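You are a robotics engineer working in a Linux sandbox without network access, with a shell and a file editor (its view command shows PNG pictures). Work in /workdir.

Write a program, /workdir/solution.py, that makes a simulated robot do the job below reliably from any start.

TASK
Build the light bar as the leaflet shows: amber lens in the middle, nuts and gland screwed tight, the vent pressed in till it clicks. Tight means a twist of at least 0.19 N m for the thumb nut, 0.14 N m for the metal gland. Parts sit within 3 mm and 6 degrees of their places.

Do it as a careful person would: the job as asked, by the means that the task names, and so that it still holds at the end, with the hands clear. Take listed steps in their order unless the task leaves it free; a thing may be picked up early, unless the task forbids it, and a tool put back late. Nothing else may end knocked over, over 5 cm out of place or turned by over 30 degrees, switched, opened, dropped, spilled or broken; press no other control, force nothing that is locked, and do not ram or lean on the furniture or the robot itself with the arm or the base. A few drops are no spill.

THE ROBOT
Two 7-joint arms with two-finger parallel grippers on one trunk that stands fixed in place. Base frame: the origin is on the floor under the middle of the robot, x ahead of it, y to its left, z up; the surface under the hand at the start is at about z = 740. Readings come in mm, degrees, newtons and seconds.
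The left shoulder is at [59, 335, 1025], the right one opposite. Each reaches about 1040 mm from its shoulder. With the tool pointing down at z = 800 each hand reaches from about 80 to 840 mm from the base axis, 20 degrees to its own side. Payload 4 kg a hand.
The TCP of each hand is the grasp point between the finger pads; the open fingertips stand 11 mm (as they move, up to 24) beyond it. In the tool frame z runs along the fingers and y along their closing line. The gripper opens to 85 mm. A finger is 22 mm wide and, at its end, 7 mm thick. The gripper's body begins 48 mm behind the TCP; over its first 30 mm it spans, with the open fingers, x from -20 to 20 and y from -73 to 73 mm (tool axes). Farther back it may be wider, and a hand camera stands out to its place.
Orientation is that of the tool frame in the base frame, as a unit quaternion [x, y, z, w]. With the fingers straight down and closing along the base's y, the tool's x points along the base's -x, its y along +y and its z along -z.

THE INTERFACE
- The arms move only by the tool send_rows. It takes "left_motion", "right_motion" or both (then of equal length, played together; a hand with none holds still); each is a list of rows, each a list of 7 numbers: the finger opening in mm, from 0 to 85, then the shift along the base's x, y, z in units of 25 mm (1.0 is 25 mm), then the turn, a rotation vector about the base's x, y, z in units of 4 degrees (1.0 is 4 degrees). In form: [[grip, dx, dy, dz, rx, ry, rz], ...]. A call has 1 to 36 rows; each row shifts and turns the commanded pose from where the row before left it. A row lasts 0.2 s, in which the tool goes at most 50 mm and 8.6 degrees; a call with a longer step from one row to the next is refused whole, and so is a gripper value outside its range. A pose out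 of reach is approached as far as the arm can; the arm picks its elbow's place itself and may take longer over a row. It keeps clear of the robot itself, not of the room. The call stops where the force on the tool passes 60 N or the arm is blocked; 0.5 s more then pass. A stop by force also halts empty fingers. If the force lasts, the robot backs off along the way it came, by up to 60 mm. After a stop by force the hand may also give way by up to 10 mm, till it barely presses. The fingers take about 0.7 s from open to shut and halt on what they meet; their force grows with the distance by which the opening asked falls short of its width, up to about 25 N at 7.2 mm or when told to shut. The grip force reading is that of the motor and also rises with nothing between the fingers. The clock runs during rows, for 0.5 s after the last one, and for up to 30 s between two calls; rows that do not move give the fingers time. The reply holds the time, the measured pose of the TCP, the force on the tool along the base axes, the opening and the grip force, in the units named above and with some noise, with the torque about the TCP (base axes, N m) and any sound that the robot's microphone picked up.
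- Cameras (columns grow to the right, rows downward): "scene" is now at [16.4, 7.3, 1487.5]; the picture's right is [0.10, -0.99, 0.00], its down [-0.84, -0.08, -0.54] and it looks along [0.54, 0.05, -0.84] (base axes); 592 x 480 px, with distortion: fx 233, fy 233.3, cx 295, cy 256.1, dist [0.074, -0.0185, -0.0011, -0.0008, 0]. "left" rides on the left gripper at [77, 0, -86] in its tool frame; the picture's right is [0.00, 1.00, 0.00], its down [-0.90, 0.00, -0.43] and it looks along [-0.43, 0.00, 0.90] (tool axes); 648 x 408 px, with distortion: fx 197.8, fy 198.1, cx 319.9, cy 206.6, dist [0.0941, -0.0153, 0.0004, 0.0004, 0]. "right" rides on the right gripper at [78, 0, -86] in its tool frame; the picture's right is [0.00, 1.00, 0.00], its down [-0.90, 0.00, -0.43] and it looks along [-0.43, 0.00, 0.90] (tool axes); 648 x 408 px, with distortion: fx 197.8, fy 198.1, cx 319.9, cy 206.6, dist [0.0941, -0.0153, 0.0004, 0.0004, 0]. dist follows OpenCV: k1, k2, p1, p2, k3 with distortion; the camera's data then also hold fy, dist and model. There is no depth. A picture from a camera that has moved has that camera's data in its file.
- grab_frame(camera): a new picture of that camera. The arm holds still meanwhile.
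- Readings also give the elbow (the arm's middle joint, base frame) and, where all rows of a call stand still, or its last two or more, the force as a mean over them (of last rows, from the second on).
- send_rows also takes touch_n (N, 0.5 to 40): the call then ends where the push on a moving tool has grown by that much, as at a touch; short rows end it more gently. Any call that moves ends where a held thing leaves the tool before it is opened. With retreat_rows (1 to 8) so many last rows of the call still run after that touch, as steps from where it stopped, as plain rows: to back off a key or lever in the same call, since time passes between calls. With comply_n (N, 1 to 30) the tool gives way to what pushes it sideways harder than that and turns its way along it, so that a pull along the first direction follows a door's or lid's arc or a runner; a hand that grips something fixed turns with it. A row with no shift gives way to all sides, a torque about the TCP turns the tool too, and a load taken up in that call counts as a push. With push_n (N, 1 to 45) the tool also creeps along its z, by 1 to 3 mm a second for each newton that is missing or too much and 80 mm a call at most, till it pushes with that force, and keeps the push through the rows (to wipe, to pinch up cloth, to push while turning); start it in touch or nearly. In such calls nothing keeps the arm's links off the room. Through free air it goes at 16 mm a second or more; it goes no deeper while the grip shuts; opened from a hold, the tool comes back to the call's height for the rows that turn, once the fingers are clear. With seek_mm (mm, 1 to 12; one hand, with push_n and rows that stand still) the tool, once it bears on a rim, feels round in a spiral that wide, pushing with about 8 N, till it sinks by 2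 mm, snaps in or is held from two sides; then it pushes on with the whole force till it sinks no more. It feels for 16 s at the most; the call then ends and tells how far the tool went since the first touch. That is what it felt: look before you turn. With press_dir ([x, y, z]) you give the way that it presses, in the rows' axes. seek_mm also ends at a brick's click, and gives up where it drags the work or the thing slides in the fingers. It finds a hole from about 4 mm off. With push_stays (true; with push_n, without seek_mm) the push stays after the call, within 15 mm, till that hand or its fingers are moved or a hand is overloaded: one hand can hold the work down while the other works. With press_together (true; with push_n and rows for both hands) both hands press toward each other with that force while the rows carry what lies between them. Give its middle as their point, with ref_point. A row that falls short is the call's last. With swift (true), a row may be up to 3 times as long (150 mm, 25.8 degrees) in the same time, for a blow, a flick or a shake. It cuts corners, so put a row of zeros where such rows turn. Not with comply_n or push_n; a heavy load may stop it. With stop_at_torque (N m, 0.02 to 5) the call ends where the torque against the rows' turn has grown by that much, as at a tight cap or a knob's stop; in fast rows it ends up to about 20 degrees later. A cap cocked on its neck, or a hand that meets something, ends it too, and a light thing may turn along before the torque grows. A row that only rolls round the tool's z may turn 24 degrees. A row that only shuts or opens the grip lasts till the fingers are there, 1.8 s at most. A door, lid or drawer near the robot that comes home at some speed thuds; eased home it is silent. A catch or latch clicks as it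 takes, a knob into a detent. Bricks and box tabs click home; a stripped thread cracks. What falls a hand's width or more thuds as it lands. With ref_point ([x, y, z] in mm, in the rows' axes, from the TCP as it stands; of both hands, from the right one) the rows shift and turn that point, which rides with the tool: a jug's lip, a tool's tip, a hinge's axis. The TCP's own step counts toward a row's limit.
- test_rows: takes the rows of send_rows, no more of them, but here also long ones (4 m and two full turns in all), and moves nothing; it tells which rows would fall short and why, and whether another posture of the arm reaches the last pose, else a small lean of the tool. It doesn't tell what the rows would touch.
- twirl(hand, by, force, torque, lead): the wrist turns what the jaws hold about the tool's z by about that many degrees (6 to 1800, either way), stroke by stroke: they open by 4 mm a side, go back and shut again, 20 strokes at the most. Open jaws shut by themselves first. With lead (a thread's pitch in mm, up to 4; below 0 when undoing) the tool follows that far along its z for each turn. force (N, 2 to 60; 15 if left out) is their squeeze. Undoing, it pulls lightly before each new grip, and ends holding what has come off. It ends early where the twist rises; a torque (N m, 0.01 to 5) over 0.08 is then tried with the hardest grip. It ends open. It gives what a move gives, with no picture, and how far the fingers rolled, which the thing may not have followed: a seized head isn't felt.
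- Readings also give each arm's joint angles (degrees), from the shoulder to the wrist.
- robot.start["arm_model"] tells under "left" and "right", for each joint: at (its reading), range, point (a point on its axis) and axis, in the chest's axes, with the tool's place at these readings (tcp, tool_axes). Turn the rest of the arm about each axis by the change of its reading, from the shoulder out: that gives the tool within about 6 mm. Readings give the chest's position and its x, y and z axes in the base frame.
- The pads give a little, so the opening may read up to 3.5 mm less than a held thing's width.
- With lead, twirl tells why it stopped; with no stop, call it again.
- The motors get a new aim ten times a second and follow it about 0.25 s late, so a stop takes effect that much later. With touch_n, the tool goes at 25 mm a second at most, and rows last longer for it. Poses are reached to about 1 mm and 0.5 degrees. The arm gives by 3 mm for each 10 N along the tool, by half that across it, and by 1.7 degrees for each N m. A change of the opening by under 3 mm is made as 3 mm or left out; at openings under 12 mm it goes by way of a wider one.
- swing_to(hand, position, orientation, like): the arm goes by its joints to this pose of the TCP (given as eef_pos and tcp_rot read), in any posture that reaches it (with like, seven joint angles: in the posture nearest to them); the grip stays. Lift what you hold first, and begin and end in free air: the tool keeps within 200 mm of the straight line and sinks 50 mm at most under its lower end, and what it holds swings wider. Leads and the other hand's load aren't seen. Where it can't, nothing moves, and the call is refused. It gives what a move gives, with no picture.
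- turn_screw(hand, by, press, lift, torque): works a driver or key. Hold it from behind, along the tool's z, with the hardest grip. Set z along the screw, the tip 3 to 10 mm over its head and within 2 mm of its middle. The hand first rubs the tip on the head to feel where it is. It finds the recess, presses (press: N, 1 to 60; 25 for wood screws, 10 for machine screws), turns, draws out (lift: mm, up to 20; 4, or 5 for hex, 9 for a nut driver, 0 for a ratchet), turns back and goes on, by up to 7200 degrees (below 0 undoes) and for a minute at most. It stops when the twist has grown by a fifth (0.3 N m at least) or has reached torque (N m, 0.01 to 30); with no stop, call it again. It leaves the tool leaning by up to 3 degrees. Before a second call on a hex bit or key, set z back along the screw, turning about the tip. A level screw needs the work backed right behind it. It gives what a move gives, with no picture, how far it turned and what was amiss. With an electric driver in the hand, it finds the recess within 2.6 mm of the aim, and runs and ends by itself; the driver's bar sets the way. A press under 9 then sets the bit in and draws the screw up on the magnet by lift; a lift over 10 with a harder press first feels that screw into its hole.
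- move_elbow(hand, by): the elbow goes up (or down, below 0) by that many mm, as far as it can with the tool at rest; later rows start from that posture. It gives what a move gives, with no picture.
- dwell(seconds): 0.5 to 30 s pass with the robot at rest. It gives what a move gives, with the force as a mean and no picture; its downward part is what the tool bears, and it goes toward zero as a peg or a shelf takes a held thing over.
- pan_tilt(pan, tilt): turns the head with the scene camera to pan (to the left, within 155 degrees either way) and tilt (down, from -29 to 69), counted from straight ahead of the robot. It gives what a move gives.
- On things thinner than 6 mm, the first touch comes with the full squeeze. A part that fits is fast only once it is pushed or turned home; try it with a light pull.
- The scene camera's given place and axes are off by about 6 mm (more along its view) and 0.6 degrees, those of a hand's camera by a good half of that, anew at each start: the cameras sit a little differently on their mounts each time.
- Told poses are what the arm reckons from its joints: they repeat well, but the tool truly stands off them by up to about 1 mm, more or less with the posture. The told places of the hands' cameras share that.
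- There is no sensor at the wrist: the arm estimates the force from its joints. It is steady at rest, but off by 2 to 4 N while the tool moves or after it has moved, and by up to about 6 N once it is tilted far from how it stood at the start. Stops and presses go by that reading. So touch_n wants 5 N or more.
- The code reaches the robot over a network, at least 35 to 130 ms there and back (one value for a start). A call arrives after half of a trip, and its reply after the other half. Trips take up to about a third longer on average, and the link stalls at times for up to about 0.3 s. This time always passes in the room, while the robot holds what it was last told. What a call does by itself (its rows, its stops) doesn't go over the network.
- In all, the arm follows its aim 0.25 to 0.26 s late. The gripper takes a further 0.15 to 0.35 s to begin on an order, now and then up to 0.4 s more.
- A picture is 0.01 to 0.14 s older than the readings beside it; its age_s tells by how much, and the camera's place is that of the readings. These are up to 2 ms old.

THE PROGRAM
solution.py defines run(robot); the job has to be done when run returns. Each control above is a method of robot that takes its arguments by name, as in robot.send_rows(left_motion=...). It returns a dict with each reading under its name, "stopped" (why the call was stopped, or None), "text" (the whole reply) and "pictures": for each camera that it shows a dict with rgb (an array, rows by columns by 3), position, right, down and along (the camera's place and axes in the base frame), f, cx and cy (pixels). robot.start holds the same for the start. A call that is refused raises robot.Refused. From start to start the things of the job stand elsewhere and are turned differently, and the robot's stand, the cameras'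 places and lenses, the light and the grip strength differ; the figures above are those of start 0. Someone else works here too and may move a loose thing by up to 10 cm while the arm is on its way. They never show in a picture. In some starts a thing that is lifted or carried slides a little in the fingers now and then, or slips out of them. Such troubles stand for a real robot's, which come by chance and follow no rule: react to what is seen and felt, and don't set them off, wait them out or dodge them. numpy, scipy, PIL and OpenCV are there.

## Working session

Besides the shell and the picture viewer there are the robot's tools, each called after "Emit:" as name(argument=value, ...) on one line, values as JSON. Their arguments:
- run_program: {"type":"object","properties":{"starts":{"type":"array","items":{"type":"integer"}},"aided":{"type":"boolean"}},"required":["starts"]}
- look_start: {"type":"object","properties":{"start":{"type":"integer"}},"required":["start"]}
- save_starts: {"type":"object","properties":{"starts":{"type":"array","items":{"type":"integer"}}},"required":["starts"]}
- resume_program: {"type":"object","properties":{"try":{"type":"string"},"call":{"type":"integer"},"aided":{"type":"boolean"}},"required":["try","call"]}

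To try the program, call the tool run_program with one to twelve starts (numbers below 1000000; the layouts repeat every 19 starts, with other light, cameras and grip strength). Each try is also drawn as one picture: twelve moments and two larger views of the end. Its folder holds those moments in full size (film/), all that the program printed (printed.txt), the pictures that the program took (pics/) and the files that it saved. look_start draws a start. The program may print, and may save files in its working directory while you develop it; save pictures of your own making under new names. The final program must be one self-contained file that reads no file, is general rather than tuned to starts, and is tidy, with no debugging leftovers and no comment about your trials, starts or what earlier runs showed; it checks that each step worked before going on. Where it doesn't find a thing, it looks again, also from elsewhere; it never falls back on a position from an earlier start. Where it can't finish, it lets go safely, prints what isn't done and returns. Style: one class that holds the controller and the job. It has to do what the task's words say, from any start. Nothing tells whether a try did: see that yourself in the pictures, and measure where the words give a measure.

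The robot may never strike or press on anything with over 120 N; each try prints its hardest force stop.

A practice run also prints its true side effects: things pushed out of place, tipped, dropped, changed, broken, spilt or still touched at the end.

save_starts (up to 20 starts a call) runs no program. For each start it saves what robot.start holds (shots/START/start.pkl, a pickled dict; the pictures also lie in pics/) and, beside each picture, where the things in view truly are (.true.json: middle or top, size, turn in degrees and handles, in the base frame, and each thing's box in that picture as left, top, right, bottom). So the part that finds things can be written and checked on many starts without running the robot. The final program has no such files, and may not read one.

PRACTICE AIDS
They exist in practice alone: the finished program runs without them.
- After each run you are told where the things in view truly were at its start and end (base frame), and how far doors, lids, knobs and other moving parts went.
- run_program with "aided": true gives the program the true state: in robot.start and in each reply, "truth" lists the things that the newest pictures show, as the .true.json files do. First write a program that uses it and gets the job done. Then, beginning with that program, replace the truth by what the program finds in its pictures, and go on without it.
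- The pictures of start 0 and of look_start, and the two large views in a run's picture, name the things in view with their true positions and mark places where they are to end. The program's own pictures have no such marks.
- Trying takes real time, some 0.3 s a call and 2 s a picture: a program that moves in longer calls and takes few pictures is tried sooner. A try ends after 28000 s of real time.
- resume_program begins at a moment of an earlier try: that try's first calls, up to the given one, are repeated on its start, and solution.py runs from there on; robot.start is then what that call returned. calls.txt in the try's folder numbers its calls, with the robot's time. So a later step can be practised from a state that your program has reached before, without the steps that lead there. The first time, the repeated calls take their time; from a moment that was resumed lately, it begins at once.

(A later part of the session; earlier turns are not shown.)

```bash
cd /workdir; cat dev/a_geo.py dev/b_see.py
```

```text
import contextlib
import itertools
from types import SimpleNamespace as Item

import cv2
import numpy as np
from scipy import ndimage
from scipy.optimize import least_squares
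from scipy.spatial.transform import Rotation

UP = np.array([0., 0., 1.])
FLAT = np.array([1., 1., 0.])
CAMERA_AT = np.array([77., 0., -86.])
WRIST_AT = np.array([0., 0., -309.5])
UPPER_ARM, FOREARM = 421., 315.
SHOULDERS = {'left': np.array([59., 335., 1025.]), 'right': np.array([59., -335., 1025.])}


def spin(vector):
    return Rotation.from_rotvec(np.radians(vector)).as_matrix()


def rz(degrees):
    return spin(UP * degrees)


def angles(matrix):
    return np.degrees(Rotation.from_matrix(matrix).as_rotvec())


def wrap(angle, period=360.):
    return (angle + period / 2) % period - period / 2


def bearing(vector):
    return np.degrees(np.arctan2(vector[1], vector[0]))


def gap(a, b):
    return np.hypot(a[0] - b[0], a[1] - b[1])


def tool(yaw, lean=0., tilt=0.):
    """Fingers down, camera on the side that yaw points to. lean swings the fingers toward that side, tilt across it."""
    return rz(yaw) @ np.diag([1., -1., -1.]) @ spin([0, lean, 0]) @ spin([tilt, 0, 0])


def heading(rot):
    return bearing(np.cross(UP, rot[:, 1]))


def tip_reach(opening):
    """How far the fingertips stand beyond the TCP."""
    return np.sqrt(57.15 ** 2 - (opening / 2 - 5) ** 2) - 32.3


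def camera_axes(picture):
    u, _, vt = np.linalg.svd(np.array([picture['right'], picture['down'], picture['along']]))
    return u @ vt


def project(view, points):
    local = (np.asarray(points, float) - view.pos) @ view.rot.T
    depth = np.maximum(local[..., 2], 1e-3)
    x, y = local[..., 0] / depth, local[..., 1] / depth
    r2 = x * x + y * y
    k1, k2, p1, p2, k3 = view.dist
    gain = 1 + r2 * (k1 + r2 * (k2 + r2 * k3))
    pixels = np.stack([view.f * (x * gain + 2 * p1 * x * y + p2 * (r2 + 2 * x * x)) + view.cx,
                       view.fy * (y * gain + p1 * (r2 + 2 * y * y) + 2 * p2 * x * y) + view.cy], -1)
    pixels[(depth < 1) | (r2 > 3.6)] = -1e4
    return pixels


def remount(view, error):
    """The view as seen from a camera that is shifted and turned on its mount."""
    return Item(**{**vars(view), 'pos': view.pos + view.rot.T @ error[:3], 'rot': spin(error[3:6]).T @ view.rot})


def blot(view, corners):
    """The pixels that a convex body covers."""
    mask = np.zeros(view.rgb.shape[:2], np.uint8)
    pixels = project(view, np.linspace(corners[:, None], corners[None], 13).reshape(-1, 3))
    cv2.fillConvexPoly(mask, cv2.convexHull(pixels[pixels[:, 0] > -1e3].astype(np.int32)), 1)
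    return cv2.dilate(mask, np.ones((5, 5), np.uint8)) > 0


def finger_mask(view, hand):
    """The pixels that the gripper covers."""
    half, tip = hand.width / 2, tip_reach(hand.width)
    links = [[(11, half, tip), (11, half + 8, tip), (11, half, tip - 38), (11, half + 8, tip - 38)],
             [(11, half + 12, tip - 33), (13, half + 31, tip - 46), (13, half + 31, tip - 56), (20, half + 2, tip - 42)],
             [(20, half + 2, tip - 42), (20, half + 13, tip - 42), (20, 7, -66), (20, 22, -66)],
             [(13, half + 31, tip - 46), (13, half + 15, tip - 46), (13, 40, -72), (13, 70, -72), (13, 76, -50)],
             [(22, 0, -52), (22, 24, -52), (30, 0, -68), (30, 30, -68)]]
    bodies = [np.array([(a * x, side * y, z) for x, y, z in link for a in (1, -1)]) for link in links for side in (1, -1)]
    return np.any([blot(view, hand.pos + corners @ hand.rot.T) for corners in bodies], 0)


def ring(radius, z, tint, at=(0, 0), wall=0):
    """A round edge. tint weighs the colours so that they rise outward; wall is 1 where a wall hangs from its outside."""
    phase = np.linspace(0, 2 * np.pi, max(20, int(radius * 3)), endpoint=False)
    out = np.c_[np.cos(phase), np.sin(phase), 0 * phase]
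    return Item(points=np.array([*at, z]) + radius * out, normals=out, tint=tint, wall=wall)


def frame(length, width, z, tint, corner=3., step=2., wall=0, at=(0, 0)):
    """A rectangular edge, like ring."""
    points, normals = [], []
    for axis, (half, side) in enumerate(((length / 2, width / 2), (width / 2, length / 2))):
        along = np.linspace(corner - side, side - corner, max(3, int(2 * (side - corner) / step)))
        for sign in (1, -1):
            out = np.eye(3)[axis] * sign
            points.append(np.array([*at, z]) + half * out + along[:, None] * np.eye(3)[1 - axis])
            normals.append(np.tile(out, (len(along), 1)))
    return Item(points=np.vstack(points), normals=np.vstack(normals), tint=tint, wall=wall)


def find_edges(view, edge, pos, rot, reach):
    """Looks across a model edge for the colour step that belongs to it."""
    points, normals = edge.points @ rot.T + pos, edge.normals @ rot.T
    pixels = project(view, points)
    along = project(view, points + .1 * np.cross(rot[:, 2], normals)) - pixels
    across = along[:, ::-1] * [1, -1] / (np.linalg.norm(along, axis=1, keepdims=True) + 1e-12)
    across *= np.sign(np.sum((project(view, points + .1 * normals) - pixels) * across, 1))[:, None]
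    steps = np.arange(-reach - 2, reach + 2.01, .25)
    where = (pixels[:, None] + across[:, None] * steps[None, :, None]).astype(np.float32)
    colours = cv2.remap(view.rgb, where[..., 0], where[..., 1], cv2.INTER_CUBIC, borderMode=cv2.BORDER_REPLICATE)
    slopes = ndimage.gaussian_filter1d(colours, 3., axis=1, order=1, mode='nearest') * 4
    slope = np.linalg.norm(slopes, axis=2) / 1.7 if edge.tint is None else slopes @ np.array(edge.tint, float)
    best = np.argmax(slope[:, 8:-8], 1) + 8
    before, peak, after = (slope[np.arange(len(best)), best + k] for k in (-1, 0, 1))
    shift = steps[best] + .125 * np.clip((before - after) / np.minimum(before - 2 * peak + after, -1e-9), -2, 2)
    size = np.array(view.rgb.shape[1::-1])
    spot = np.clip(pixels, 0, size - 1).astype(int)
    seen = np.all((pixels > 5) & (pixels < size - 6), 1) & ~view.hidden[spot[:, 1], spot[:, 0]]
    seen &= np.sum((view.pos - points) * normals, 1) * edge.wall < 6
    good = seen & (peak > 3) & (peak >= np.maximum(before, after))
    return Item(view=view, points=edge.points[good], pixels=(pixels + across * shift[:, None])[good],
                across=across[good], tried=seen.sum())


def misfit(found, pos, rot, view=None):
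    return np.sum((project(view or found.view, found.points @ rot.T + pos) - found.pixels) * found.across, 1)


def fit(view, model, pos, rot, slack, reaches=(4, 2, 1.5)):
    """Fits a model's edges to a view. slack: how far it may stand from pos and rot, along and about its own axes."""
    slack, pos, x = np.maximum(slack, .01), np.array(pos, float), np.zeros(6)

    def pose(x):
        return pos + rot @ x[:3], rot @ spin(x[3:])

    def errors(x):
        place = pose(x)
        return np.concatenate([misfit(edge, *place) for edge in found])

    def softened(x):
        error = errors(x) / scale
        return np.r_[scale * np.sign(error) * np.sqrt(np.log1p(error ** 2)), x / slack]

    for reach in reaches:
        found, scale = [find_edges(view, edge, *pose(x), reach) for edge in model], max(.5, reach / 4)
        x = least_squares(softened, x, x_scale=np.minimum(slack, 1), max_nfev=25, xtol=1e-4, ftol=1e-4).x
    hits = np.sum(np.abs(errors(x)) < .8)
    pos, rot = pose(x)
    return Item(pos=pos, rot=rot, yaw=bearing(rot[:, 0]), found=found, hits=hits,
                share=hits / max(1, sum(edge.tried for edge in found)))


def sample(view, points):
    """The colours that a view shows at a grid of points, and where it shows any."""
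    where = project(view, points).astype(np.float32)
    return (cv2.remap(view.rgb, where[..., 0], where[..., 1], cv2.INTER_LINEAR),
            cv2.remap((~view.hidden).astype(np.uint8), where[..., 0], where[..., 1], cv2.INTER_NEAREST) > 0)


def rectify(view, middle, half, res):
    """The picture as it lies on the level plane through middle; rows run along x and columns along y."""
    x, y = (np.arange(-int(h / res), int(h / res) + 1) * res for h in half)
    points = np.asarray(middle) + np.stack(np.broadcast_arrays(x[:, None], y[None], 0.), -1)
    return *sample(view, points), points


TAN = np.array([170., 157., 131.])
RED, BLUE, WARM, LIGHT = np.array([[1., -1, 0], [0, 0, 1], [1, 0, -1], [.6, .6, .6]])
STUDS = [(a * 124.85, b * 28.) for a in (1, -1) for b in (1, -1)]
GLAND_HOLE, VENT_HOLE = (146.7, 20.1), (146.7, -21.9)


def tones(image):
    """Brightness, blueness and greenness against the table's colour."""
    r, g, b = np.moveaxis(np.log((image + 5) / (TAN + 5)), -1, 0)
    return (r + g + b) / 3, b - r, g - (r + b) / 2


def balance(view, level):
    """Takes the camera's cast and exposure out of a picture by the table, the warmest wide area in it."""
    image, valid, _ = rectify(view, (620, 0, level), (220, 620), 6)
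    pixels = image[valid]
    if len(pixels) < 100:
        return
    _, blue, green = tones(pixels)
    plain = np.abs(green - np.percentile(green, 50, method='nearest')) < .12
    cast = np.percentile(blue[plain], 20, method='nearest')
    for _ in range(4):
        table = plain & (np.abs(blue - cast) < .08)
        cast = np.percentile(blue[table], 50, method='nearest')
    view.rgb = (view.rgb * TAN / np.median(pixels[table], 0)).astype(np.float32)


def classes(image, res):
    light, blue, green = tones(image)
    grey, warm = (blue > .12) & (blue < .5), (blue < -.3) & (green > .03)
    white, dark, lemon = grey & (light > .12), grey & (light < -.5), green > .3 - blue / 12
    span = cv2.morphologyEx(light, cv2.MORPH_GRADIENT, np.ones((2 * int(2.5 / res) + 1,) * 2))
    return dict(table=(np.abs(blue) < .11) & (light + 2 * blue < .33) & (light > -.6), busy=span > .25, grey=grey,
                white=white, dim=grey & (light < -.25), metal=grey & ~dark, blue=blue > .55, warm=warm,
                yellow=warm & lemon & (blue < -.6), amber=warm & ~lemon & (blue < -.9), red=(blue < -.3) & (green < -.1))


# size: length, width and height of the face that is looked for. period: its symmetry in degrees, 0 if round.
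# looks: (colour, least share, most share) in a band so many mm inside the outline. edges: the model to fit.
KINDS = dict(
    base=Item(size=(345.6, 85.2, 23.5), period=360, share=.55, looks={(4, 50): [('metal', .75, 1)], (-24, -8): [('metal', 0, .4)]},
              edges=[frame(345.6, 85.2, 23.5, WARM, 3, 5, 1), ring(7.85, 23.5, LIGHT, GLAND_HOLE),
                     ring(5.55, 23.5, LIGHT, VENT_HOLE)]),
    gasket=Item(size=(281.7, 84., 4.), period=180, share=.6, looks={(2, 15): [('red', .6, 1)]},
                edges=[frame(281.7, 84., 4, -RED, 8, 4, 1), frame(193.2, 49.4, 4, RED, 3, 4, -1)]
                + [ring(3.05, 4, RED, at) for at in STUDS]),
    hood=Item(size=(281.7, 84., 5.), period=180, share=.6, looks={(1, 8): [('dim', .6, 1)], (22, 50): [('dim', 0, .5)]},
              edges=[frame(281.7, 84., 5, LIGHT, 8, 4, 1)] + [ring(3.1, 5, LIGHT, at) for at in STUDS]),
    driver=Item(size=(35.6, 26.6, 22.), period=180, share=.7, looks={(5, 20): [('white', .45, 1)], (-3, 5): [('blue', .15, 1)]},
                edges=[frame(31.3, 20.3, 22.4, (-1, 0, 0), 2, 1.5), frame(35.6, 26.6, 22, WARM, 3, 2, 1)]),
    module=Item(size=(38.1, 38.1, 9.2), period=180, share=.7, looks={(2, 20): [('white', .45, .88), ('warm', .025, .25)]},
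                edges=[frame(38.1, 38.1, 9.2, -BLUE, 4, 2, 1), ring(9.9, 9.2, BLUE), ring(1.9, 9.2, BLUE, (14, 14)),
                       ring(1.9, 9.2, BLUE, (-14, -14))]),
    cup=Item(size=(38., 38., 24.8), period=0, share=.42,
             looks={(2, 20): [('grey', .72, 1), ('busy', .55, 1), ('white', 0, .48), ('warm', 0, .04), ('blue', 0, .02)]},
             edges=[ring(7.4, 1.5, LIGHT), ring(17., 24.8, LIGHT), ring(19., 24., WARM)]),
    flood=Item(size=(38., 38., 14.3), period=0, share=.7, looks={(3, 20): [('white', .85, 1), ('busy', 0, .2)], (-12, -4): [('white', 0, .3)]},
               edges=[ring(19., 14.3, -BLUE, wall=1)]),
    amber=Item(size=(38., 38., 14.3), period=0, share=.7, looks={(2, 20): [('amber', .22, 1), ('warm', .4, 1), ('grey', 0, .15)]},
               edges=[ring(19., 14.3, -WARM, wall=1)]),
    nut=Item(size=(24., 24., 18.8), period=0, share=.5, looks={(2, 12): [('dim', .85, 1)], (5, 12): [('busy', 0, .3)], (-12, -4): [('dim', 0, .35)]},
             edges=[ring(12.3, 17.8, LIGHT, wall=1)]),
    vent=Item(size=(18., 18., 20.), period=0, share=.6, looks={(2, 9): [('yellow', .6, 1)]}, edges=[ring(9., 20., -WARM, wall=1)]),
    gland=Item(size=(28., 28., 18.), period=0, share=.7, edges=[ring(4.35, 32., LIGHT)],
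               looks={(3, 14): [('metal', .15, 1), ('dim', 0, .35), ('warm', 0, .1)], (6, 14): [('busy', .6, 1)],
                      (-14, -7): [('grey', 0, .12)]}))
KINDS['lying'] = Item(size=(32., 28., 18.), period=360, share=.7)
# A gland on its side, x toward its dome: (weight, x from, x to, |y| from, |y| to) for brightness and for blueness.
LYING = ([(-1.3, -5.5, -3, 7, 12), (.65, -9.5, -6.5, 7, 12), (.65, -2, 2, 7, 12), (.5, 10, 14, 0, 7), (-.5, -15, -11, 0, 12)],
         [(4, -10, 12, 0, 6.5), (-2, -10, 12, 8, 12), (-1, 18, 21, 0, 7), (-1, -21, -18, 0, 7)])


def outside(kind, x, y):
    """How far points of a thing's own frame lie outside its outline."""
    length, width, _ = KINDS[kind].size
    return np.maximum(abs(x) - length / 2, abs(y) - width / 2) if length > 100 else np.hypot(x, y) - length / 2


def beyond(thing, points):
    """How far points lie outside the outline of a thing."""
    local = (points - thing.pos) @ rz(thing.yaw)
    length, width, _ = KINDS[thing.kind].size
    if KINDS[thing.kind].period:
        return np.maximum(abs(local[..., 0]) - length / 2, abs(local[..., 1]) - width / 2)
    return np.hypot(local[..., 0], local[..., 1]) - length / 2


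def scan(view, kind, middle, half):
    """The places round middle, on its level, whose colours match a kind of thing; alone tells how free each stands."""
    spec = KINDS[kind]
    long = spec.size[0] > 100
    res = 4. if long else 2. if half > 150 else 1.25
    image, valid, points = rectify(view, middle + UP * spec.size[2], (half, half), res)
    masks = classes(image, res)
    reach = int((np.hypot(*spec.size[:2]) / 2 + 25) / res)
    x, y = np.mgrid[-reach:reach + 1, -reach:reach + 1] * res
    best, yaws, alone = np.zeros((3, *valid.shape))
    for yaw in np.arange(0, 180, 3) if long else [0.]:
        c, s = np.cos(np.radians(yaw)), np.sin(np.radians(yaw))
        depth, score = -outside(kind, c * x + s * y, c * y - s * x), np.ones(valid.shape)
        for (start, end), colours in {**spec.looks, (-13, -5): [('table', .2, 1)]}.items():
            band = np.float32((depth >= start) & (depth <= end))
            seen, *hits = (cv2.filter2D(np.float32(mask), -1, band / band.sum(), borderType=cv2.BORDER_CONSTANT)
                           for mask in [valid] + [valid & masks[colour[0]] for colour in colours])
            score *= seen > (.6 if long or start < 0 else .9)
            for hit, (_, least, most) in zip(hits, colours):
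                share = hit / np.maximum(seen, .01)
                score *= (share > least - .001) * (share < most + .001) * (1 + share * (least > 0))
        better = score > best
        best[better], yaws[better], alone[better] = score[better], yaw, share[better]
    finds = []
    while best.max() > 0:
        peak = np.unravel_index(best.argmax(), best.shape)
        near = np.linalg.norm(points - points[peak], axis=2) < spec.size[0] * .8
        spot = points[near & (best > best[peak] * .98)].mean(0)
        finds.append(Item(kind=kind, pos=spot - UP * spec.size[2], yaw=yaws[peak], alone=alone[peak]))
        best[near] = 0
    return finds


def measure_lying(view, middle):
    """The pose of a gland that lies on its side."""
    image, _, points = rectify(view, middle + UP * 18, (30, 30), .6)
    channels = [np.float32(np.clip(tone, -.6, .4)) for tone in tones(image)[:2]]
    x, y = np.mgrid[-36:37, -36:37] * .6
    poses = []
    for yaw in np.arange(0, 360, 4.):
        c, s = np.cos(np.radians(yaw)), np.sin(np.radians(yaw))
        along, across, score = c * x + s * y, abs(c * y - s * x), 0
        for channel, boxes in zip(channels, LYING):
            for weight, start, end, inner, outer in boxes:
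                box = np.float32((along >= start) & (along <= end) & (across >= inner) & (across <= outer))
                score = score + weight * cv2.filter2D(channel, -1, box / box.sum())
        peak = np.unravel_index(score.argmax(), score.shape)
        poses.append(Item(kind='lying', pos=points[peak] - UP * 18, yaw=yaw, share=score[peak]))
    return max(poses, key=lambda pose: pose.share)


def measure(view, thing, loose=6.):
    """The pose of a thing that was seen roughly; share tells how much of its edges is there."""
    spec = KINDS[thing.kind]
    if spec.size[0] > 100:
        yaws, reaches = thing.yaw + np.arange(0, spec.period, 180), (9, 4, 2, 1.5)
    else:
        yaws, reaches = thing.yaw + np.arange(0, 180 if spec.period == 180 else 1, 22.5), (4, 2.5, 1.5)
    slack = (loose, loose, 8 if thing.kind == 'gasket' else 0, 0, 0, 15 * bool(spec.period))
    best = max((fit(view, spec.edges, thing.pos, rz(yaw), slack, reaches) for yaw in yaws), key=lambda each: each.share)
    return Item(kind=thing.kind, **vars(best))


def measure_gland(view, thing):
    """The pose of the gland, which stands if its dark bore shows from above, and else lies."""
    standing = measure(view, Item(kind='gland', pos=thing.pos, yaw=0.))
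    bore = sample(view, standing.pos + np.array([[(x, y, 32) for x in (-1.5, 0, 1.5)] for y in (-1.5, 0, 1.5)]))[0]
    if standing.share > .7 and tones(bore)[0].max() < -.5:
        gland = standing
    else:
        gland = measure_lying(view, measure_lying(view, thing.pos).pos)
    x, y = np.mgrid[-32:33, -32:33]
    image, valid = sample(view, gland.pos + np.stack([x, y, 14 + 0 * x], -1) @ rz(gland.yaw).T)
    radius = np.hypot(np.maximum(abs(x) - 4, 0), y)
    alone = (classes(image, 1.)['table'] & valid)[(radius > 19) & (radius < 27)].mean() > .8
    gland.share *= alone and np.percentile(tones(image)[0][radius < 10], 75) > -.35
    return gland


def contours(view, load, face, drop):
    """Which way the colours change over the face of a held thing, as complex numbers that don't tell up from down."""
    points = view.tool_pos + (load.at + face @ load.rot.T) @ view.tool_rot.T - UP * drop
    image, valid = sample(Item(**{**vars(view), 'hidden': view.fingers}), points)
    down, right = np.gradient(ndimage.gaussian_filter(np.log(image + 25), (1, 1, 0)), axis=(0, 1))
    change = np.sum((down + 1j * right) ** 2, 2)
    return change / (abs(change) + .003) * ndimage.binary_erosion(valid, iterations=2)


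def footprint(kind, margin, z):
    """A grid of points over a thing's outline, in its own frame, and which of them lie within it."""
    length, width, _ = KINDS[kind].size
    x, y = np.mgrid[-length / 2 - 3:length / 2 + 3:.8, -width / 2 - 3:width / 2 + 3:.8]
    points = np.stack([x, y, z + 0 * x], -1)
    return points, beyond(Item(kind=kind, pos=np.zeros(3), yaw=0.), points) < margin


def slippage(view, load):
    """How far a held thing has slid down since the picture that was taken when it was gripped."""
    face, within = footprint(load.kind, 2, KINDS[load.kind].size[2])
    gripped = contours(load.view, load, face, 0).conj() * within
    drop = max(np.arange(0, 16, .5), key=lambda drop: np.sum(gripped * contours(view, load, face, drop)).real
               * (1.15 if abs(drop - load.drop) < 1.6 else 1))
    return drop if drop > 1.2 else 0.


def change(before, after, kind, pos, rot):
    """How much the colours differ between two pictures, at most, on the place of a thing."""
    points, within = footprint(kind, -3, 0)
    (first, seen), (second, seen_again) = (sample(view, pos + points @ rot.T) for view in (before, after))
    difference = ndimage.gaussian_filter(np.log((first + 25) / (second + 25)), (2, 2, 0))
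    return np.max(abs(difference).max(2) * (within & ndimage.binary_erosion(seen & seen_again, iterations=4)))
```

```bash
cd /workdir; sed -n 1,420p dev/c_job.py
```

```text
PLATE, RACK, TRAVEL, COVER = 23.5, 12., 130., -31.2
# How high above a thing's foot the fingertips take it, how wide it is there if not as wide as all over, and its top.
TIPS = dict(driver=7., module=1.5, cup=15., flood=7., amber=7., gasket=-7., hood=22., nut=8., vent=11., gland=13., lying=1.5)
WAISTS = dict(hood=56., gland=26., lying=26.)
TOPS = dict(base=24., gasket=16., hood=42.)
# A thread's pitch, the twist that it is tightened with, the stroke that there is room for, and how many strokes run free.
THREADS = dict(nut=Item(pitch=1., twist=.28, stroke=70., free=23), gland=Item(pitch=1.5, twist=.22, stroke=120., free=7))
# Where the camera hangs to look over the table: x, y and the tool's yaw.
OUTLOOKS = [(430, 130, 0), (430, 400, 0), (690, 330, 0), (690, -330, 0), (430, -400, 0), (430, -130, 0),
            (640, -30, 0), (560, -450, -50), (390, -220, 70), (390, 220, -70), (560, 480, 50), (760, 420, 30),
            (760, -420, -30)]
GROUND = np.stack(np.meshgrid(np.arange(200, 1100, 2.), np.arange(-800, 800, 2.), 0., indexing='ij'), -1)[:, :, 0]
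NUDGES = [(0, 0), (1.3, 0), (-1.3, 0), (0, 1.3), (0, -1.3), (2.6, 0), (-2.6, 0), (1.5, 1.5), (-1.5, -1.5), (1.5, -1.5), (-1.5, 1.5)]


def seat(kind, x, y=0., z=0., rim=0., yaw=0.):
    """A place on the base: z above its plate, rim how much higher the part first meets it, yaw that of the tool."""
    return Item(kind=kind, at=np.array([x, y, PLATE + z]), rim=rim, yaw=yaw, hand=None, spun=False)


def leaflet():
    lamps = (-57.1, -9.9, 37.3)
    return ([seat('driver', -104.3, rim=9)] + [seat('module', x, rim=9) for x in lamps]
            + [seat('cup', x, z=2, rim=7.5) for x in lamps]
            + [seat(kind, x, z=22, rim=5) for kind, x in zip(('flood', 'amber', 'flood'), lamps)]
            + [seat('gasket', COVER, rim=14.6), seat('hood', COVER, z=4, rim=10.6)]
            + [seat('nut', COVER + x, y, 14.2, yaw=20 * np.sign(x * y)) for x, y in np.array(STUDS)[[0, 3, 1, 2]]]
            + [seat('gland', *GLAND_HOLE, z=-1, rim=1), seat('vent', *VENT_HOLE, z=-6.5, rim=6.5, yaw=90)])


def cells(grid, points):
    """What a map of the table holds at these points."""
    index = np.clip((points[..., :2] - GROUND[0, 0, :2]) / 2 + .5, 0, np.array(grid.shape) - 1).astype(int)
    return grid[index[..., 0], index[..., 1]]


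def disc(size):
    return cv2.getStructuringElement(cv2.MORPH_ELLIPSE, (size, size))


def hull(opening):
    """Points on the underside of the hand, in the tool's frame."""
    half, tip = opening / 2, tip_reach(opening)
    return np.array([(x, side * (half + y), tip) for x in (-12, -6, 0, 6, 12) for y in (0, 4.5, 9) for side in (1, -1)]
                    + [(x, side * (half + y), tip - 40) for x in (-14, 14) for y in (20, 33) for side in (1, -1)]
                    + [(x, y, -62) for x in (50, 104) for y in (-25, 25)]
                    + [(x, y, z) for x, y in ((-45, 0), (-30, 35), (-30, -35)) for z in (-85, -130, -190)])


def strain(hand, pos, rot):
    """How awkward a pose is for an arm; infinite where it is out of reach."""
    arm = pos + rot @ WRIST_AT - hand.shoulder
    length, twist = np.linalg.norm(arm), abs(wrap(heading(rot) - bearing(arm)))
    if not 295 < length < 722 or twist > 145:
        return np.inf
    pitch = np.arccos((length ** 2 + FOREARM ** 2 - UPPER_ARM ** 2) / (2 * FOREARM * length)) - np.arcsin(arm[2] / length)
    bend = -rot[:, 2] @ (arm * FLAT / np.linalg.norm(arm[:2]) * np.sin(pitch) + UP * np.cos(pitch))
    return max(0, length - 680, 340 - length) / 10 + twist / 60 + 10 * max(0, .35 - bend) if bend > .1 else np.inf


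def flipped(hand):
    """Whether the shoulder or the forearm has rolled over, which leaves the arm less room to turn."""
    return hand.joints[1] < -25 or abs(hand.joints[4]) > 100


def clash(hand, maps, pos, rot, opening):
    """How badly a hand would run into what stands on the table."""
    points = pos + hull(opening) @ rot.T
    close, near = (cells(heights, points) - (points[:, 2] - hand.table - 3) for heights in maps)
    return 8. * np.sum(close > 3) + .5 * np.sum(near > 3)


def holding(thing, yaw, lean=0., tilt=0.):
    """A grasp: the tool's pose, and where the thing then sits in the tool's frame.

    A lying gland that is taken with the tool leaning toward its dome counts as standing: it is put down upright."""
    length, width, _ = KINDS[thing.kind].size
    width = length if KINDS[thing.kind].period and abs(wrap(yaw - thing.yaw, 180)) > 45 else WAISTS.get(thing.kind, width)
    sag, level, rot = 11 * np.sin(np.radians(lean)), tool(yaw, lean), tool(yaw, lean, tilt)
    tips = UP * (TIPS[thing.kind] + abs(sag)) + rz(yaw)[:, 0] * sag
    pose, foot = rz(thing.yaw if KINDS[thing.kind].period else yaw), np.zeros(3)
    if thing.kind == 'lying' and lean == -30 and yaw == thing.yaw:
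        tips, foot, pose = tips + pose[:, 0] * 3, UP * 12 - pose[:, 0] * 16, pose @ spin([0, 90, 0])
    load = Item(kind='gland' if foot.any() else thing.kind, width=width, drop=0., rot=level.T @ pose,
                at=level.T @ (foot - tips) + UP * tip_reach(width))
    return Item(pos=thing.pos + tips - rot[:, 2] * tip_reach(width), rot=rot, load=load, opening=min(85, width + 14))


def setting(load, foot, yaw):
    """The tool's pose that stands a held thing on a spot."""
    rot = rz(yaw) @ load.rot.T
    return foot + UP * load.drop - rot @ load.at, rot


class Setback(Exception):
    """A step that didn't work and may be tried again."""


class LightBar:
    def __init__(self, robot):
        self.robot = robot
        self.hands = [Item(name=name, shoulder=at, mount=np.zeros(6), table=740., load=None, parked=False, rest=None)
                      for name, at in SHOULDERS.items()]
        self.snapped = False
        self.read(robot.start)
        for hand in self.hands:
            self.resync(hand)
            picture = robot.start['pictures'][hand.name]
            hand.lever = camera_axes(picture) @ (picture['position'] - hand.pos)
            hand.opening = 85.
        self.ground = np.zeros(GROUND.shape[:2], np.int8)
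        self.outlooks = itertools.cycle(OUTLOOKS)
        self.leads, self.long, self.todo, self.done = [], {}, leaflet(), []

    # Moving

    def read(self, reply):
        self.reply, self.clock = reply, reply.get('clock', getattr(self, 'clock', 0))  #dbg
        self.snapped |= 'snap' in reply.get('text', '')
        for line in reply.get('text', '').split('\n'):  #dbg
            if line.startswith('heard'): print('   ', line)  #dbg
        for hand in self.hands:
            if hand.name + '_eef_pos' in reply:
                hand.pos = np.array(reply[hand.name + '_eef_pos'], float)
                hand.rot = Rotation.from_quat(reply[hand.name + '_tcp_rot']).as_matrix()
                hand.width, hand.force = reply[hand.name + '_grip_width'], reply[hand.name + '_force'][2]
                hand.joints = reply[hand.name + '_joint angles']
        return reply

    def resync(self, hand):
        """Takes the pose that was reached as the commanded one; its yaw counts on past half a turn."""
        ahead = bearing(hand.pos + hand.rot @ WRIST_AT - hand.shoulder) - np.sign(hand.shoulder[1]) * hand.joints[6]
        hand.aim = (hand.pos, hand.rot, ahead + wrap(heading(hand.rot) - ahead))

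    def make_room(self, hand):
        """Only one arm at a time is out over the table."""
        if hand.parked:
            for other in self.hands:
                self.park(other)

    def rows(self, hand, poses, step, turn, trim=0.):
        """Rows through the poses that keep the wrist from winding up; trim makes up for part of the last error."""
        pos, rot, yaw = hand.aim
        pos, rot, rows = pos + trim * (hand.pos - pos), spin(trim * angles(hand.rot @ rot.T)) @ rot, []
        for goal, goal_rot in poses:
            ahead = bearing(goal + goal_rot @ WRIST_AT - hand.shoulder)
            swing = wrap(heading(goal_rot) - yaw)
            if abs(yaw + swing - ahead) > 170:
                swing = ahead + wrap(heading(goal_rot) - ahead) - yaw
            rest = angles(rz(-swing) @ goal_rot @ rot.T)
            count = int(max(np.linalg.norm(goal - pos) / step, (abs(swing) + np.linalg.norm(rest)) / turn)) + 1
            stages = [rz(swing * k) @ spin(rest * k) for k in np.linspace(0, 1, count + 1)]
            rows += [[float(hand.opening), *((goal - pos) / count / 25).tolist(), *(angles(b @ a.T) / 4).tolist()]
                     for a, b in zip(stages, stages[1:])]
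            pos, rot, yaw = goal, goal_rot, yaw + swing
        return rows, (pos, rot, yaw)

    def can_go(self, hand, *poses):
        self.make_room(hand)
        rows, _ = self.rows(hand, poses, 400, 60)
        try:
            text = self.robot.test_rows(**{hand.name + '_motion': rows})['text']
        except self.robot.Refused as why:
            print('   refused', why)  #dbg
            return False
        if 'fall short' in text: print('   no:', hand.name, poses[-1][0].round(), round(heading(poses[-1][1])), text[-150:])  #dbg
        return 'fall short' not in text

    def send(self, hand, rows, **guards):
        for first in range(0, len(rows), 36):
            stopped = self.read(self.robot.send_rows(**{hand.name + '_motion': rows[first:first + 36]}, **guards))['stopped']
            if stopped:
                print('   stop at', hand.pos, round(self.clock), hand.width)  #dbg
                self.resync(hand)
                raise Setback(f'the {hand.name} hand was stopped: {stopped}')

    def go(self, hand, *poses, step=40., trim=0., hold=0, **guards):
        self.make_room(hand)
        hand.parked = False
        rows, hand.aim = self.rows(hand, poses, step, 8., trim)
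        self.send(hand, rows + [[float(hand.opening), 0, 0, 0, 0, 0, 0]] * hold, **guards)
        if np.linalg.norm(hand.pos - hand.aim[0]) > 12:
            print('   short', hand.pos, hand.aim[0], hand.joints)  #dbg
            self.resync(hand)
            raise Setback(f'the {hand.name} hand fell short')

    def grip(self, hand, opening):
        hand.opening = opening
        self.send(hand, [[float(opening), 0, 0, 0, 0, 0, 0]])

    def above(self, hand, pos, rot, height):
        """The pose raised to a height, and drawn toward the shoulder where the arm needs that."""
        pos = pos * FLAT + UP * max(height, pos[2])
        arm = pos + rot @ WRIST_AT - hand.shoulder
        spare = np.sqrt(724 ** 2 - arm[2] ** 2) / np.linalg.norm(arm[:2])
        return pos - arm * FLAT * max(0, 1 - spare), rot

    def route(self, hand, pos, rot, start=None):
        """Up, across at a safe height, and down."""
        here, here_rot = start or hand.aim[:2]
        height = max(hand.table + TRAVEL, min(here[2], pos[2]))
        rise = [(here + UP * 25, here_rot)] if here[2] < height - 40 else []
        return rise + [self.above(hand, here, here_rot, height), self.above(hand, pos, rot, height), (pos, rot)]

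    def park(self, hand):
        """Takes a hand to the side, and brings its arm back to its usual posture if the wrist has flipped over."""
        if hand.parked:
            return
        pos, rot = np.array([380., np.sign(hand.shoulder[1]) * 540, 1000.]), tool(0)
        if flipped(hand) and hand.rest and not hand.load:
            print('   unflip', hand.name, hand.joints)  #dbg
            with contextlib.suppress(Setback):
                self.go(hand, *self.route(hand, pos, rot)[:-2], (pos, tool(heading(hand.rot))))
            self.read(self.robot.swing_to(hand=hand.name, position=pos.tolist(), like=hand.rest,
                                          orientation=Rotation.from_matrix(rot).as_quat().tolist()))
            print('   unflipped', hand.pos, hand.joints)  #dbg
            self.resync(hand)
        self.go(hand, *self.route(hand, pos, rot))
        hand.parked, hand.rest = True, hand.rest or list(hand.joints)

    def sink(self, hand, pos, rot, rim):
        """Lowers the tool toward a pose in small steps till it bears; returns how far above the pose that is."""
        self.go(hand, (pos + UP * (rim + 5), rot), step=5, trim=1, hold=2, touch_n=10)
        free = hand.force
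        for height in np.arange(rim + 3.5, -9, -1.5):
            self.go(hand, (pos + UP * height, rot), trim=.6 * (height > rim and hand.force - free < 2.5), hold=2)
            if hand.force - free > 5:
                return hand.pos[2] - pos[2]
        return -np.inf

    # Seeing

    def look(self, hand):
        """A picture of a hand's camera, placed by the TCP's reading so that seeing and moving share one frame."""
        picture = self.read(self.robot.grab_frame(camera=hand.name))['pictures'][hand.name]
        axes = camera_axes(picture)
        view = remount(Item(rgb=picture['rgb'].astype(np.float32), pos=hand.pos + axes.T @ hand.lever, rot=axes,
                            tool_pos=hand.pos, tool_rot=hand.rot,
                            **{key: picture[key] for key in ('f', 'fy', 'cx', 'cy', 'dist')}), hand.mount)
        view.hidden = view.fingers = finger_mask(view, hand)
        if hand.load:
            length, width, top = KINDS[hand.load.kind].size
            box = np.array(list(itertools.product((-length / 2 - 4, length / 2 + 4), (-width / 2 - 4, width / 2 + 4),
                                                  (0, TOPS.get(hand.load.kind, top + 12)))))
            view.hidden = view.fingers | blot(view, hand.pos + (hand.load.at + box @ hand.load.rot.T) @ hand.rot.T)
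        self.keep(hand, view, picture['rgb'])  #dbg
        balance(view, hand.table)
        return view

    def peer(self, hand, spot, height, yaw=None, leans=(15, 25, 35, 45, 0)):
        """A picture from straight above a spot, or None if that is out of reach; it also renews the map of the table."""
        if flipped(hand) and not hand.load:
            self.park(hand)
        if yaw is None:
            yaw = bearing(spot - hand.shoulder)
        for turn, lean in itertools.product((0, 60, -60, 110, -110), [None] if hand.load else leans):
            rot = rz(yaw + turn - heading(hand.load.rot.T)) @ hand.load.rot.T if hand.load else tool(yaw + turn, lean)
            pos = spot * FLAT + UP * (hand.table + height) - rot @ CAMERA_AT
            if strain(hand, pos, rot) < np.inf and self.can_go(hand, *self.route(hand, pos, rot)):
                break
        else:
            return None
        path = self.route(hand, pos, rot)
        if not hand.load:
            if hand.opening < 85 and hand.pos[2] < hand.table + 100:
                self.go(hand, *path[:-2])
                path = path[-2:]
            hand.opening = 85.
        self.go(hand, *path, hold=2)
        view = self.look(hand)
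        image, valid = sample(view, GROUND + UP * (hand.table + 4))
        valid &= np.linalg.norm((GROUND - view.pos)[..., :2], axis=2) < 1.1 * height
        table = ndimage.median_filter(classes(image, 2.)['table'], 3)
        self.ground[valid] = np.where(table, 1, -1)[valid]
        return view

    def heights(self, thing=None):
        """Maps of how high things stand on the table, a close one and one with a margin, without the given thing."""
        taken = cv2.morphologyEx(np.uint8(self.ground < 1), cv2.MORPH_CLOSE, disc(5))
        wide = cv2.dilate(cv2.morphologyEx(taken, cv2.MORPH_OPEN, disc(27)), disc(11)) & taken
        base = self.long['base']
        heights = np.where((wide > 0) & (GROUND[..., 0] > base.pos[0] + 130), 300, 28 * taken).astype(np.float32)
        for name, other in self.long.items():
            depth = beyond(other, GROUND)
            heights[depth < 40] = np.minimum(heights[depth < 40], TOPS[name])
            heights[depth < 0] = TOPS[name]
        heights[beyond(Item(kind='hood', pos=base.pos + base.rot[:, 0] * COVER, yaw=base.yaw), GROUND) < 0] = 66
        if thing:
            heights[beyond(thing, GROUND) < dict(driver=13, gasket=25, hood=25).get(thing.kind, 6)] = 0
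        return heights, cv2.dilate(heights, disc(7))

    def nearest_hand(self, spot):
        return min(self.hands, key=lambda hand: gap(spot, hand.shoulder))

    def sight(self, hand, view, kind, middle, half):
        """The loose things of a kind that a picture shows."""
        finds = scan(view, kind, middle * FLAT + UP * (hand.table + RACK * (kind == 'gasket')), half)
        return [find for find in finds if all(beyond(thing, find.pos) > 0 for name, thing in self.long.items()
                                              if name in ('base', 'hood') and name != kind)]

    def survey(self):
        x, y, yaw = next(self.outlooks)
        spot = np.array([x, y, 0.])
        hand = self.nearest_hand(spot)
        view = self.peer(hand, spot, 330, yaw, (25, 10, 40))
        for kind in {'base', *(step.kind for step in self.todo)} if view else ():
            long = KINDS[kind].size[0] > 100
            for find in self.sight(hand, view, kind, spot, 420 if long else 300):
                twins = [lead for lead in self.leads if lead.kind == kind and gap(lead.pos, find.pos) < 25]
                self.leads = [lead for lead in self.leads if not any(lead is twin for twin in twins)]
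                self.leads.append(max(twins + [find], key=lambda lead: lead.alone))
                if kind == 'hood' and find.alone > .75:
                    self.long.setdefault(kind, find)

    def remember(self, spot, kind=None):
        """Notes the first place to look for the part that is next."""
        self.leads.append(Item(kind=kind or self.todo[0].kind, pos=spot, yaw=0., alone=2.))

    def lead(self, kind):
        """Where a thing of a kind was seen; looks over the table from place after place till there is one."""
        for count in range(len(OUTLOOKS) + 1):
            least = .78 if count < 3 else .45 if count < 7 else 0
            fair = [i for i, lead in enumerate(self.leads) if lead.kind == kind and lead.alone > least]
            if fair:
                return self.leads.pop(max(fair, key=lambda i: self.leads[i].alone))
            self.survey()
        raise Setback(f'no {kind} in sight')

    def inspect(self, hand, lead):
        """Measures a thing from close above, and follows it if it has been moved."""
        kind = 'gland' if lead.kind == 'lying' else lead.kind
        long = KINDS[kind].size[0] > 100
        for _ in range(3):
            view = self.peer(hand, lead.pos, 230 if long else 150 if kind == 'gland' else 175, 0 if long else None)
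            finds = self.sight(hand, view, kind, lead.pos, 260 if long else 130) if view else []
            things = [(measure_gland if kind == 'gland' else measure)(view, find) for find in finds]
            print('   inspect', hand.name, lead.kind, lead.pos.round(), [(t.kind, t.pos.round(1), round(t.yaw, 1), round(t.share, 2)) for t in things])  #dbg
            things = [thing for thing in things if thing.share > KINDS[thing.kind].share]
            if not things:
                break
            lead = min(things, key=lambda thing: gap(thing.pos, lead.pos))
            if gap(lead.pos, view.pos) < 20:
                if long:
                    self.long[kind] = lead
                return lead
        raise Setback(f'the {kind} is not where it was seen')

    def overlook(self, hand, step):
        """A picture of the base from above a place on it."""
        base = self.long['base']
        view = self.peer(hand, base.pos + base.rot[:, 0] * step.at[0] * .7, 235, 0, (0, 15, 30))
        if not view:
            raise Setback('the base is out of reach')
        return view

    def locate(self, hand, step):
        """Measures the base afresh; returns where a place on it is, and the picture."""
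        base, edges, view = self.long['base'], KINDS['base'].edges, self.overlook(hand, step)
        cover = next((kind for kind in ('hood', 'gasket') if kind in self.done), None)
        if cover:
            plate, outline, free = edges[0], KINDS[cover].edges[0], edges[0].points[:, 0] > 115
            edges = [Item(**{**vars(plate), 'points': plate.points[free], 'normals': plate.normals[free]}), *edges[1:],
                     Item(**{**vars(outline), 'points': outline.points + (COVER, 0, PLATE + 4 * (cover == 'hood'))})]
        found = fit(view, edges, base.pos * FLAT + UP * hand.table, base.rot, (6, 6, .3, 0, 0, 3), (6, 3, 1.5))
        print('   base', hand.name, found.pos.round(1), round(found.yaw, 2), round(found.share, 2), found.hits)  #dbg
        if found.share < .5:
            raise Setback('the base is not where it was')
        self.long['base'] = Item(kind='base', **vars(found))
        return found.pos + found.rot @ step.at, view

    def calibrate(self, hand):
        """Finds how the camera sits on its mount, and the table's height, from views all round the gasket."""
        gasket = self.long.get('gasket') or self.lead('gasket')
        hand.mount, fits = np.zeros(6), []
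        for turn, height, lean in ((110, 260, 0), (110, 190, 20), (55, 190, -12), (0, 190, 0), (0, 270, 25),
                                   (-55, 190, -12), (-110, 190, 20), (-110, 260, 0)):
            view = self.peer(hand, gasket.pos, height, bearing(gasket.pos - hand.shoulder) + turn, [lean])
            if view:
                start = fits[-1] if fits else gasket
                fits.append(fit(view, KINDS['gasket'].edges, start.pos, rz(start.yaw), (20, 20, 10, 1, 1, 10), (14, 7, 3, 1.5)))

        def errors(x):
            return np.concatenate([misfit(edge, x[6:9], rz(x[9]), remount(edge.view, x)) + x[10]
                                   for each in fits for edge in each.found] + [x[:6] / [10, 10, 10, 1, 1, 1]])

        good = len(fits) > 3 and min(each.share for each in fits) > .7
        if good:
            answer = least_squares(errors, np.r_[np.zeros(6), fits[0].pos, fits[0].yaw, 0], loss='cauchy', f_scale=.5)
            print('   calibrate', hand.name, answer.x.round(2), np.percentile(abs(answer.fun), [50, 90]).round(2))  #dbg
            good = np.percentile(abs(answer.fun), 90) < 1
        if not good:
            self.long.pop('gasket', None)
            raise Setback(f'the views of the {hand.name} camera do not agree')
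        hand.mount, hand.table = answer.x[:6], answer.x[8] - RACK
        self.long['gasket'] = Item(kind='gasket', pos=answer.x[6:9], yaw=answer.x[9])
        self.remember(answer.x[6:9], 'gasket')

    # Planning

    def seating(self, hand, load, step):
        """The easier of the two yaws that a held part can be seated at, with the strain of it."""
        base = self.long['base']
        return min((strain(hand, *setting(load, base.pos + base.rot @ step.at, yaw)), yaw)
                   for yaw in base.yaw + step.yaw + np.array([0, 180]))

    def grasps(self, thing, step, first=None):
        """The ways to take a thing, best first; ready marks those that need no new grip for what comes next."""
        maps, spec, options = self.heights(thing), KINDS[thing.kind], []
        yaws = thing.yaw + np.arange(0, 360, 15 if not spec.period else 180 if thing.kind in TOPS else 90)
        leans = dict(gasket=[0], lying=[-30, -15, 0, 15, 30, 45]).get(thing.kind, [-15, 0, 15, 30, 45])
        tilts = [0, 6, -6, 12, -12] if thing.kind == 'hood' else [0]
        for hand, yaw, lean, tilt in itertools.product(self.hands, yaws, leans, tilts):
            grasp = holding(thing, yaw, lean, tilt)
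            cost = strain(hand, grasp.pos, grasp.rot)
            if cost == np.inf:
                continue
            square = not spec.period or abs(wrap(yaw - thing.yaw, 180)) < 45
            upright = not tilt and 0 <= lean <= (0 if step.kind in ('nut', 'gland', 'vent') else 15)
```

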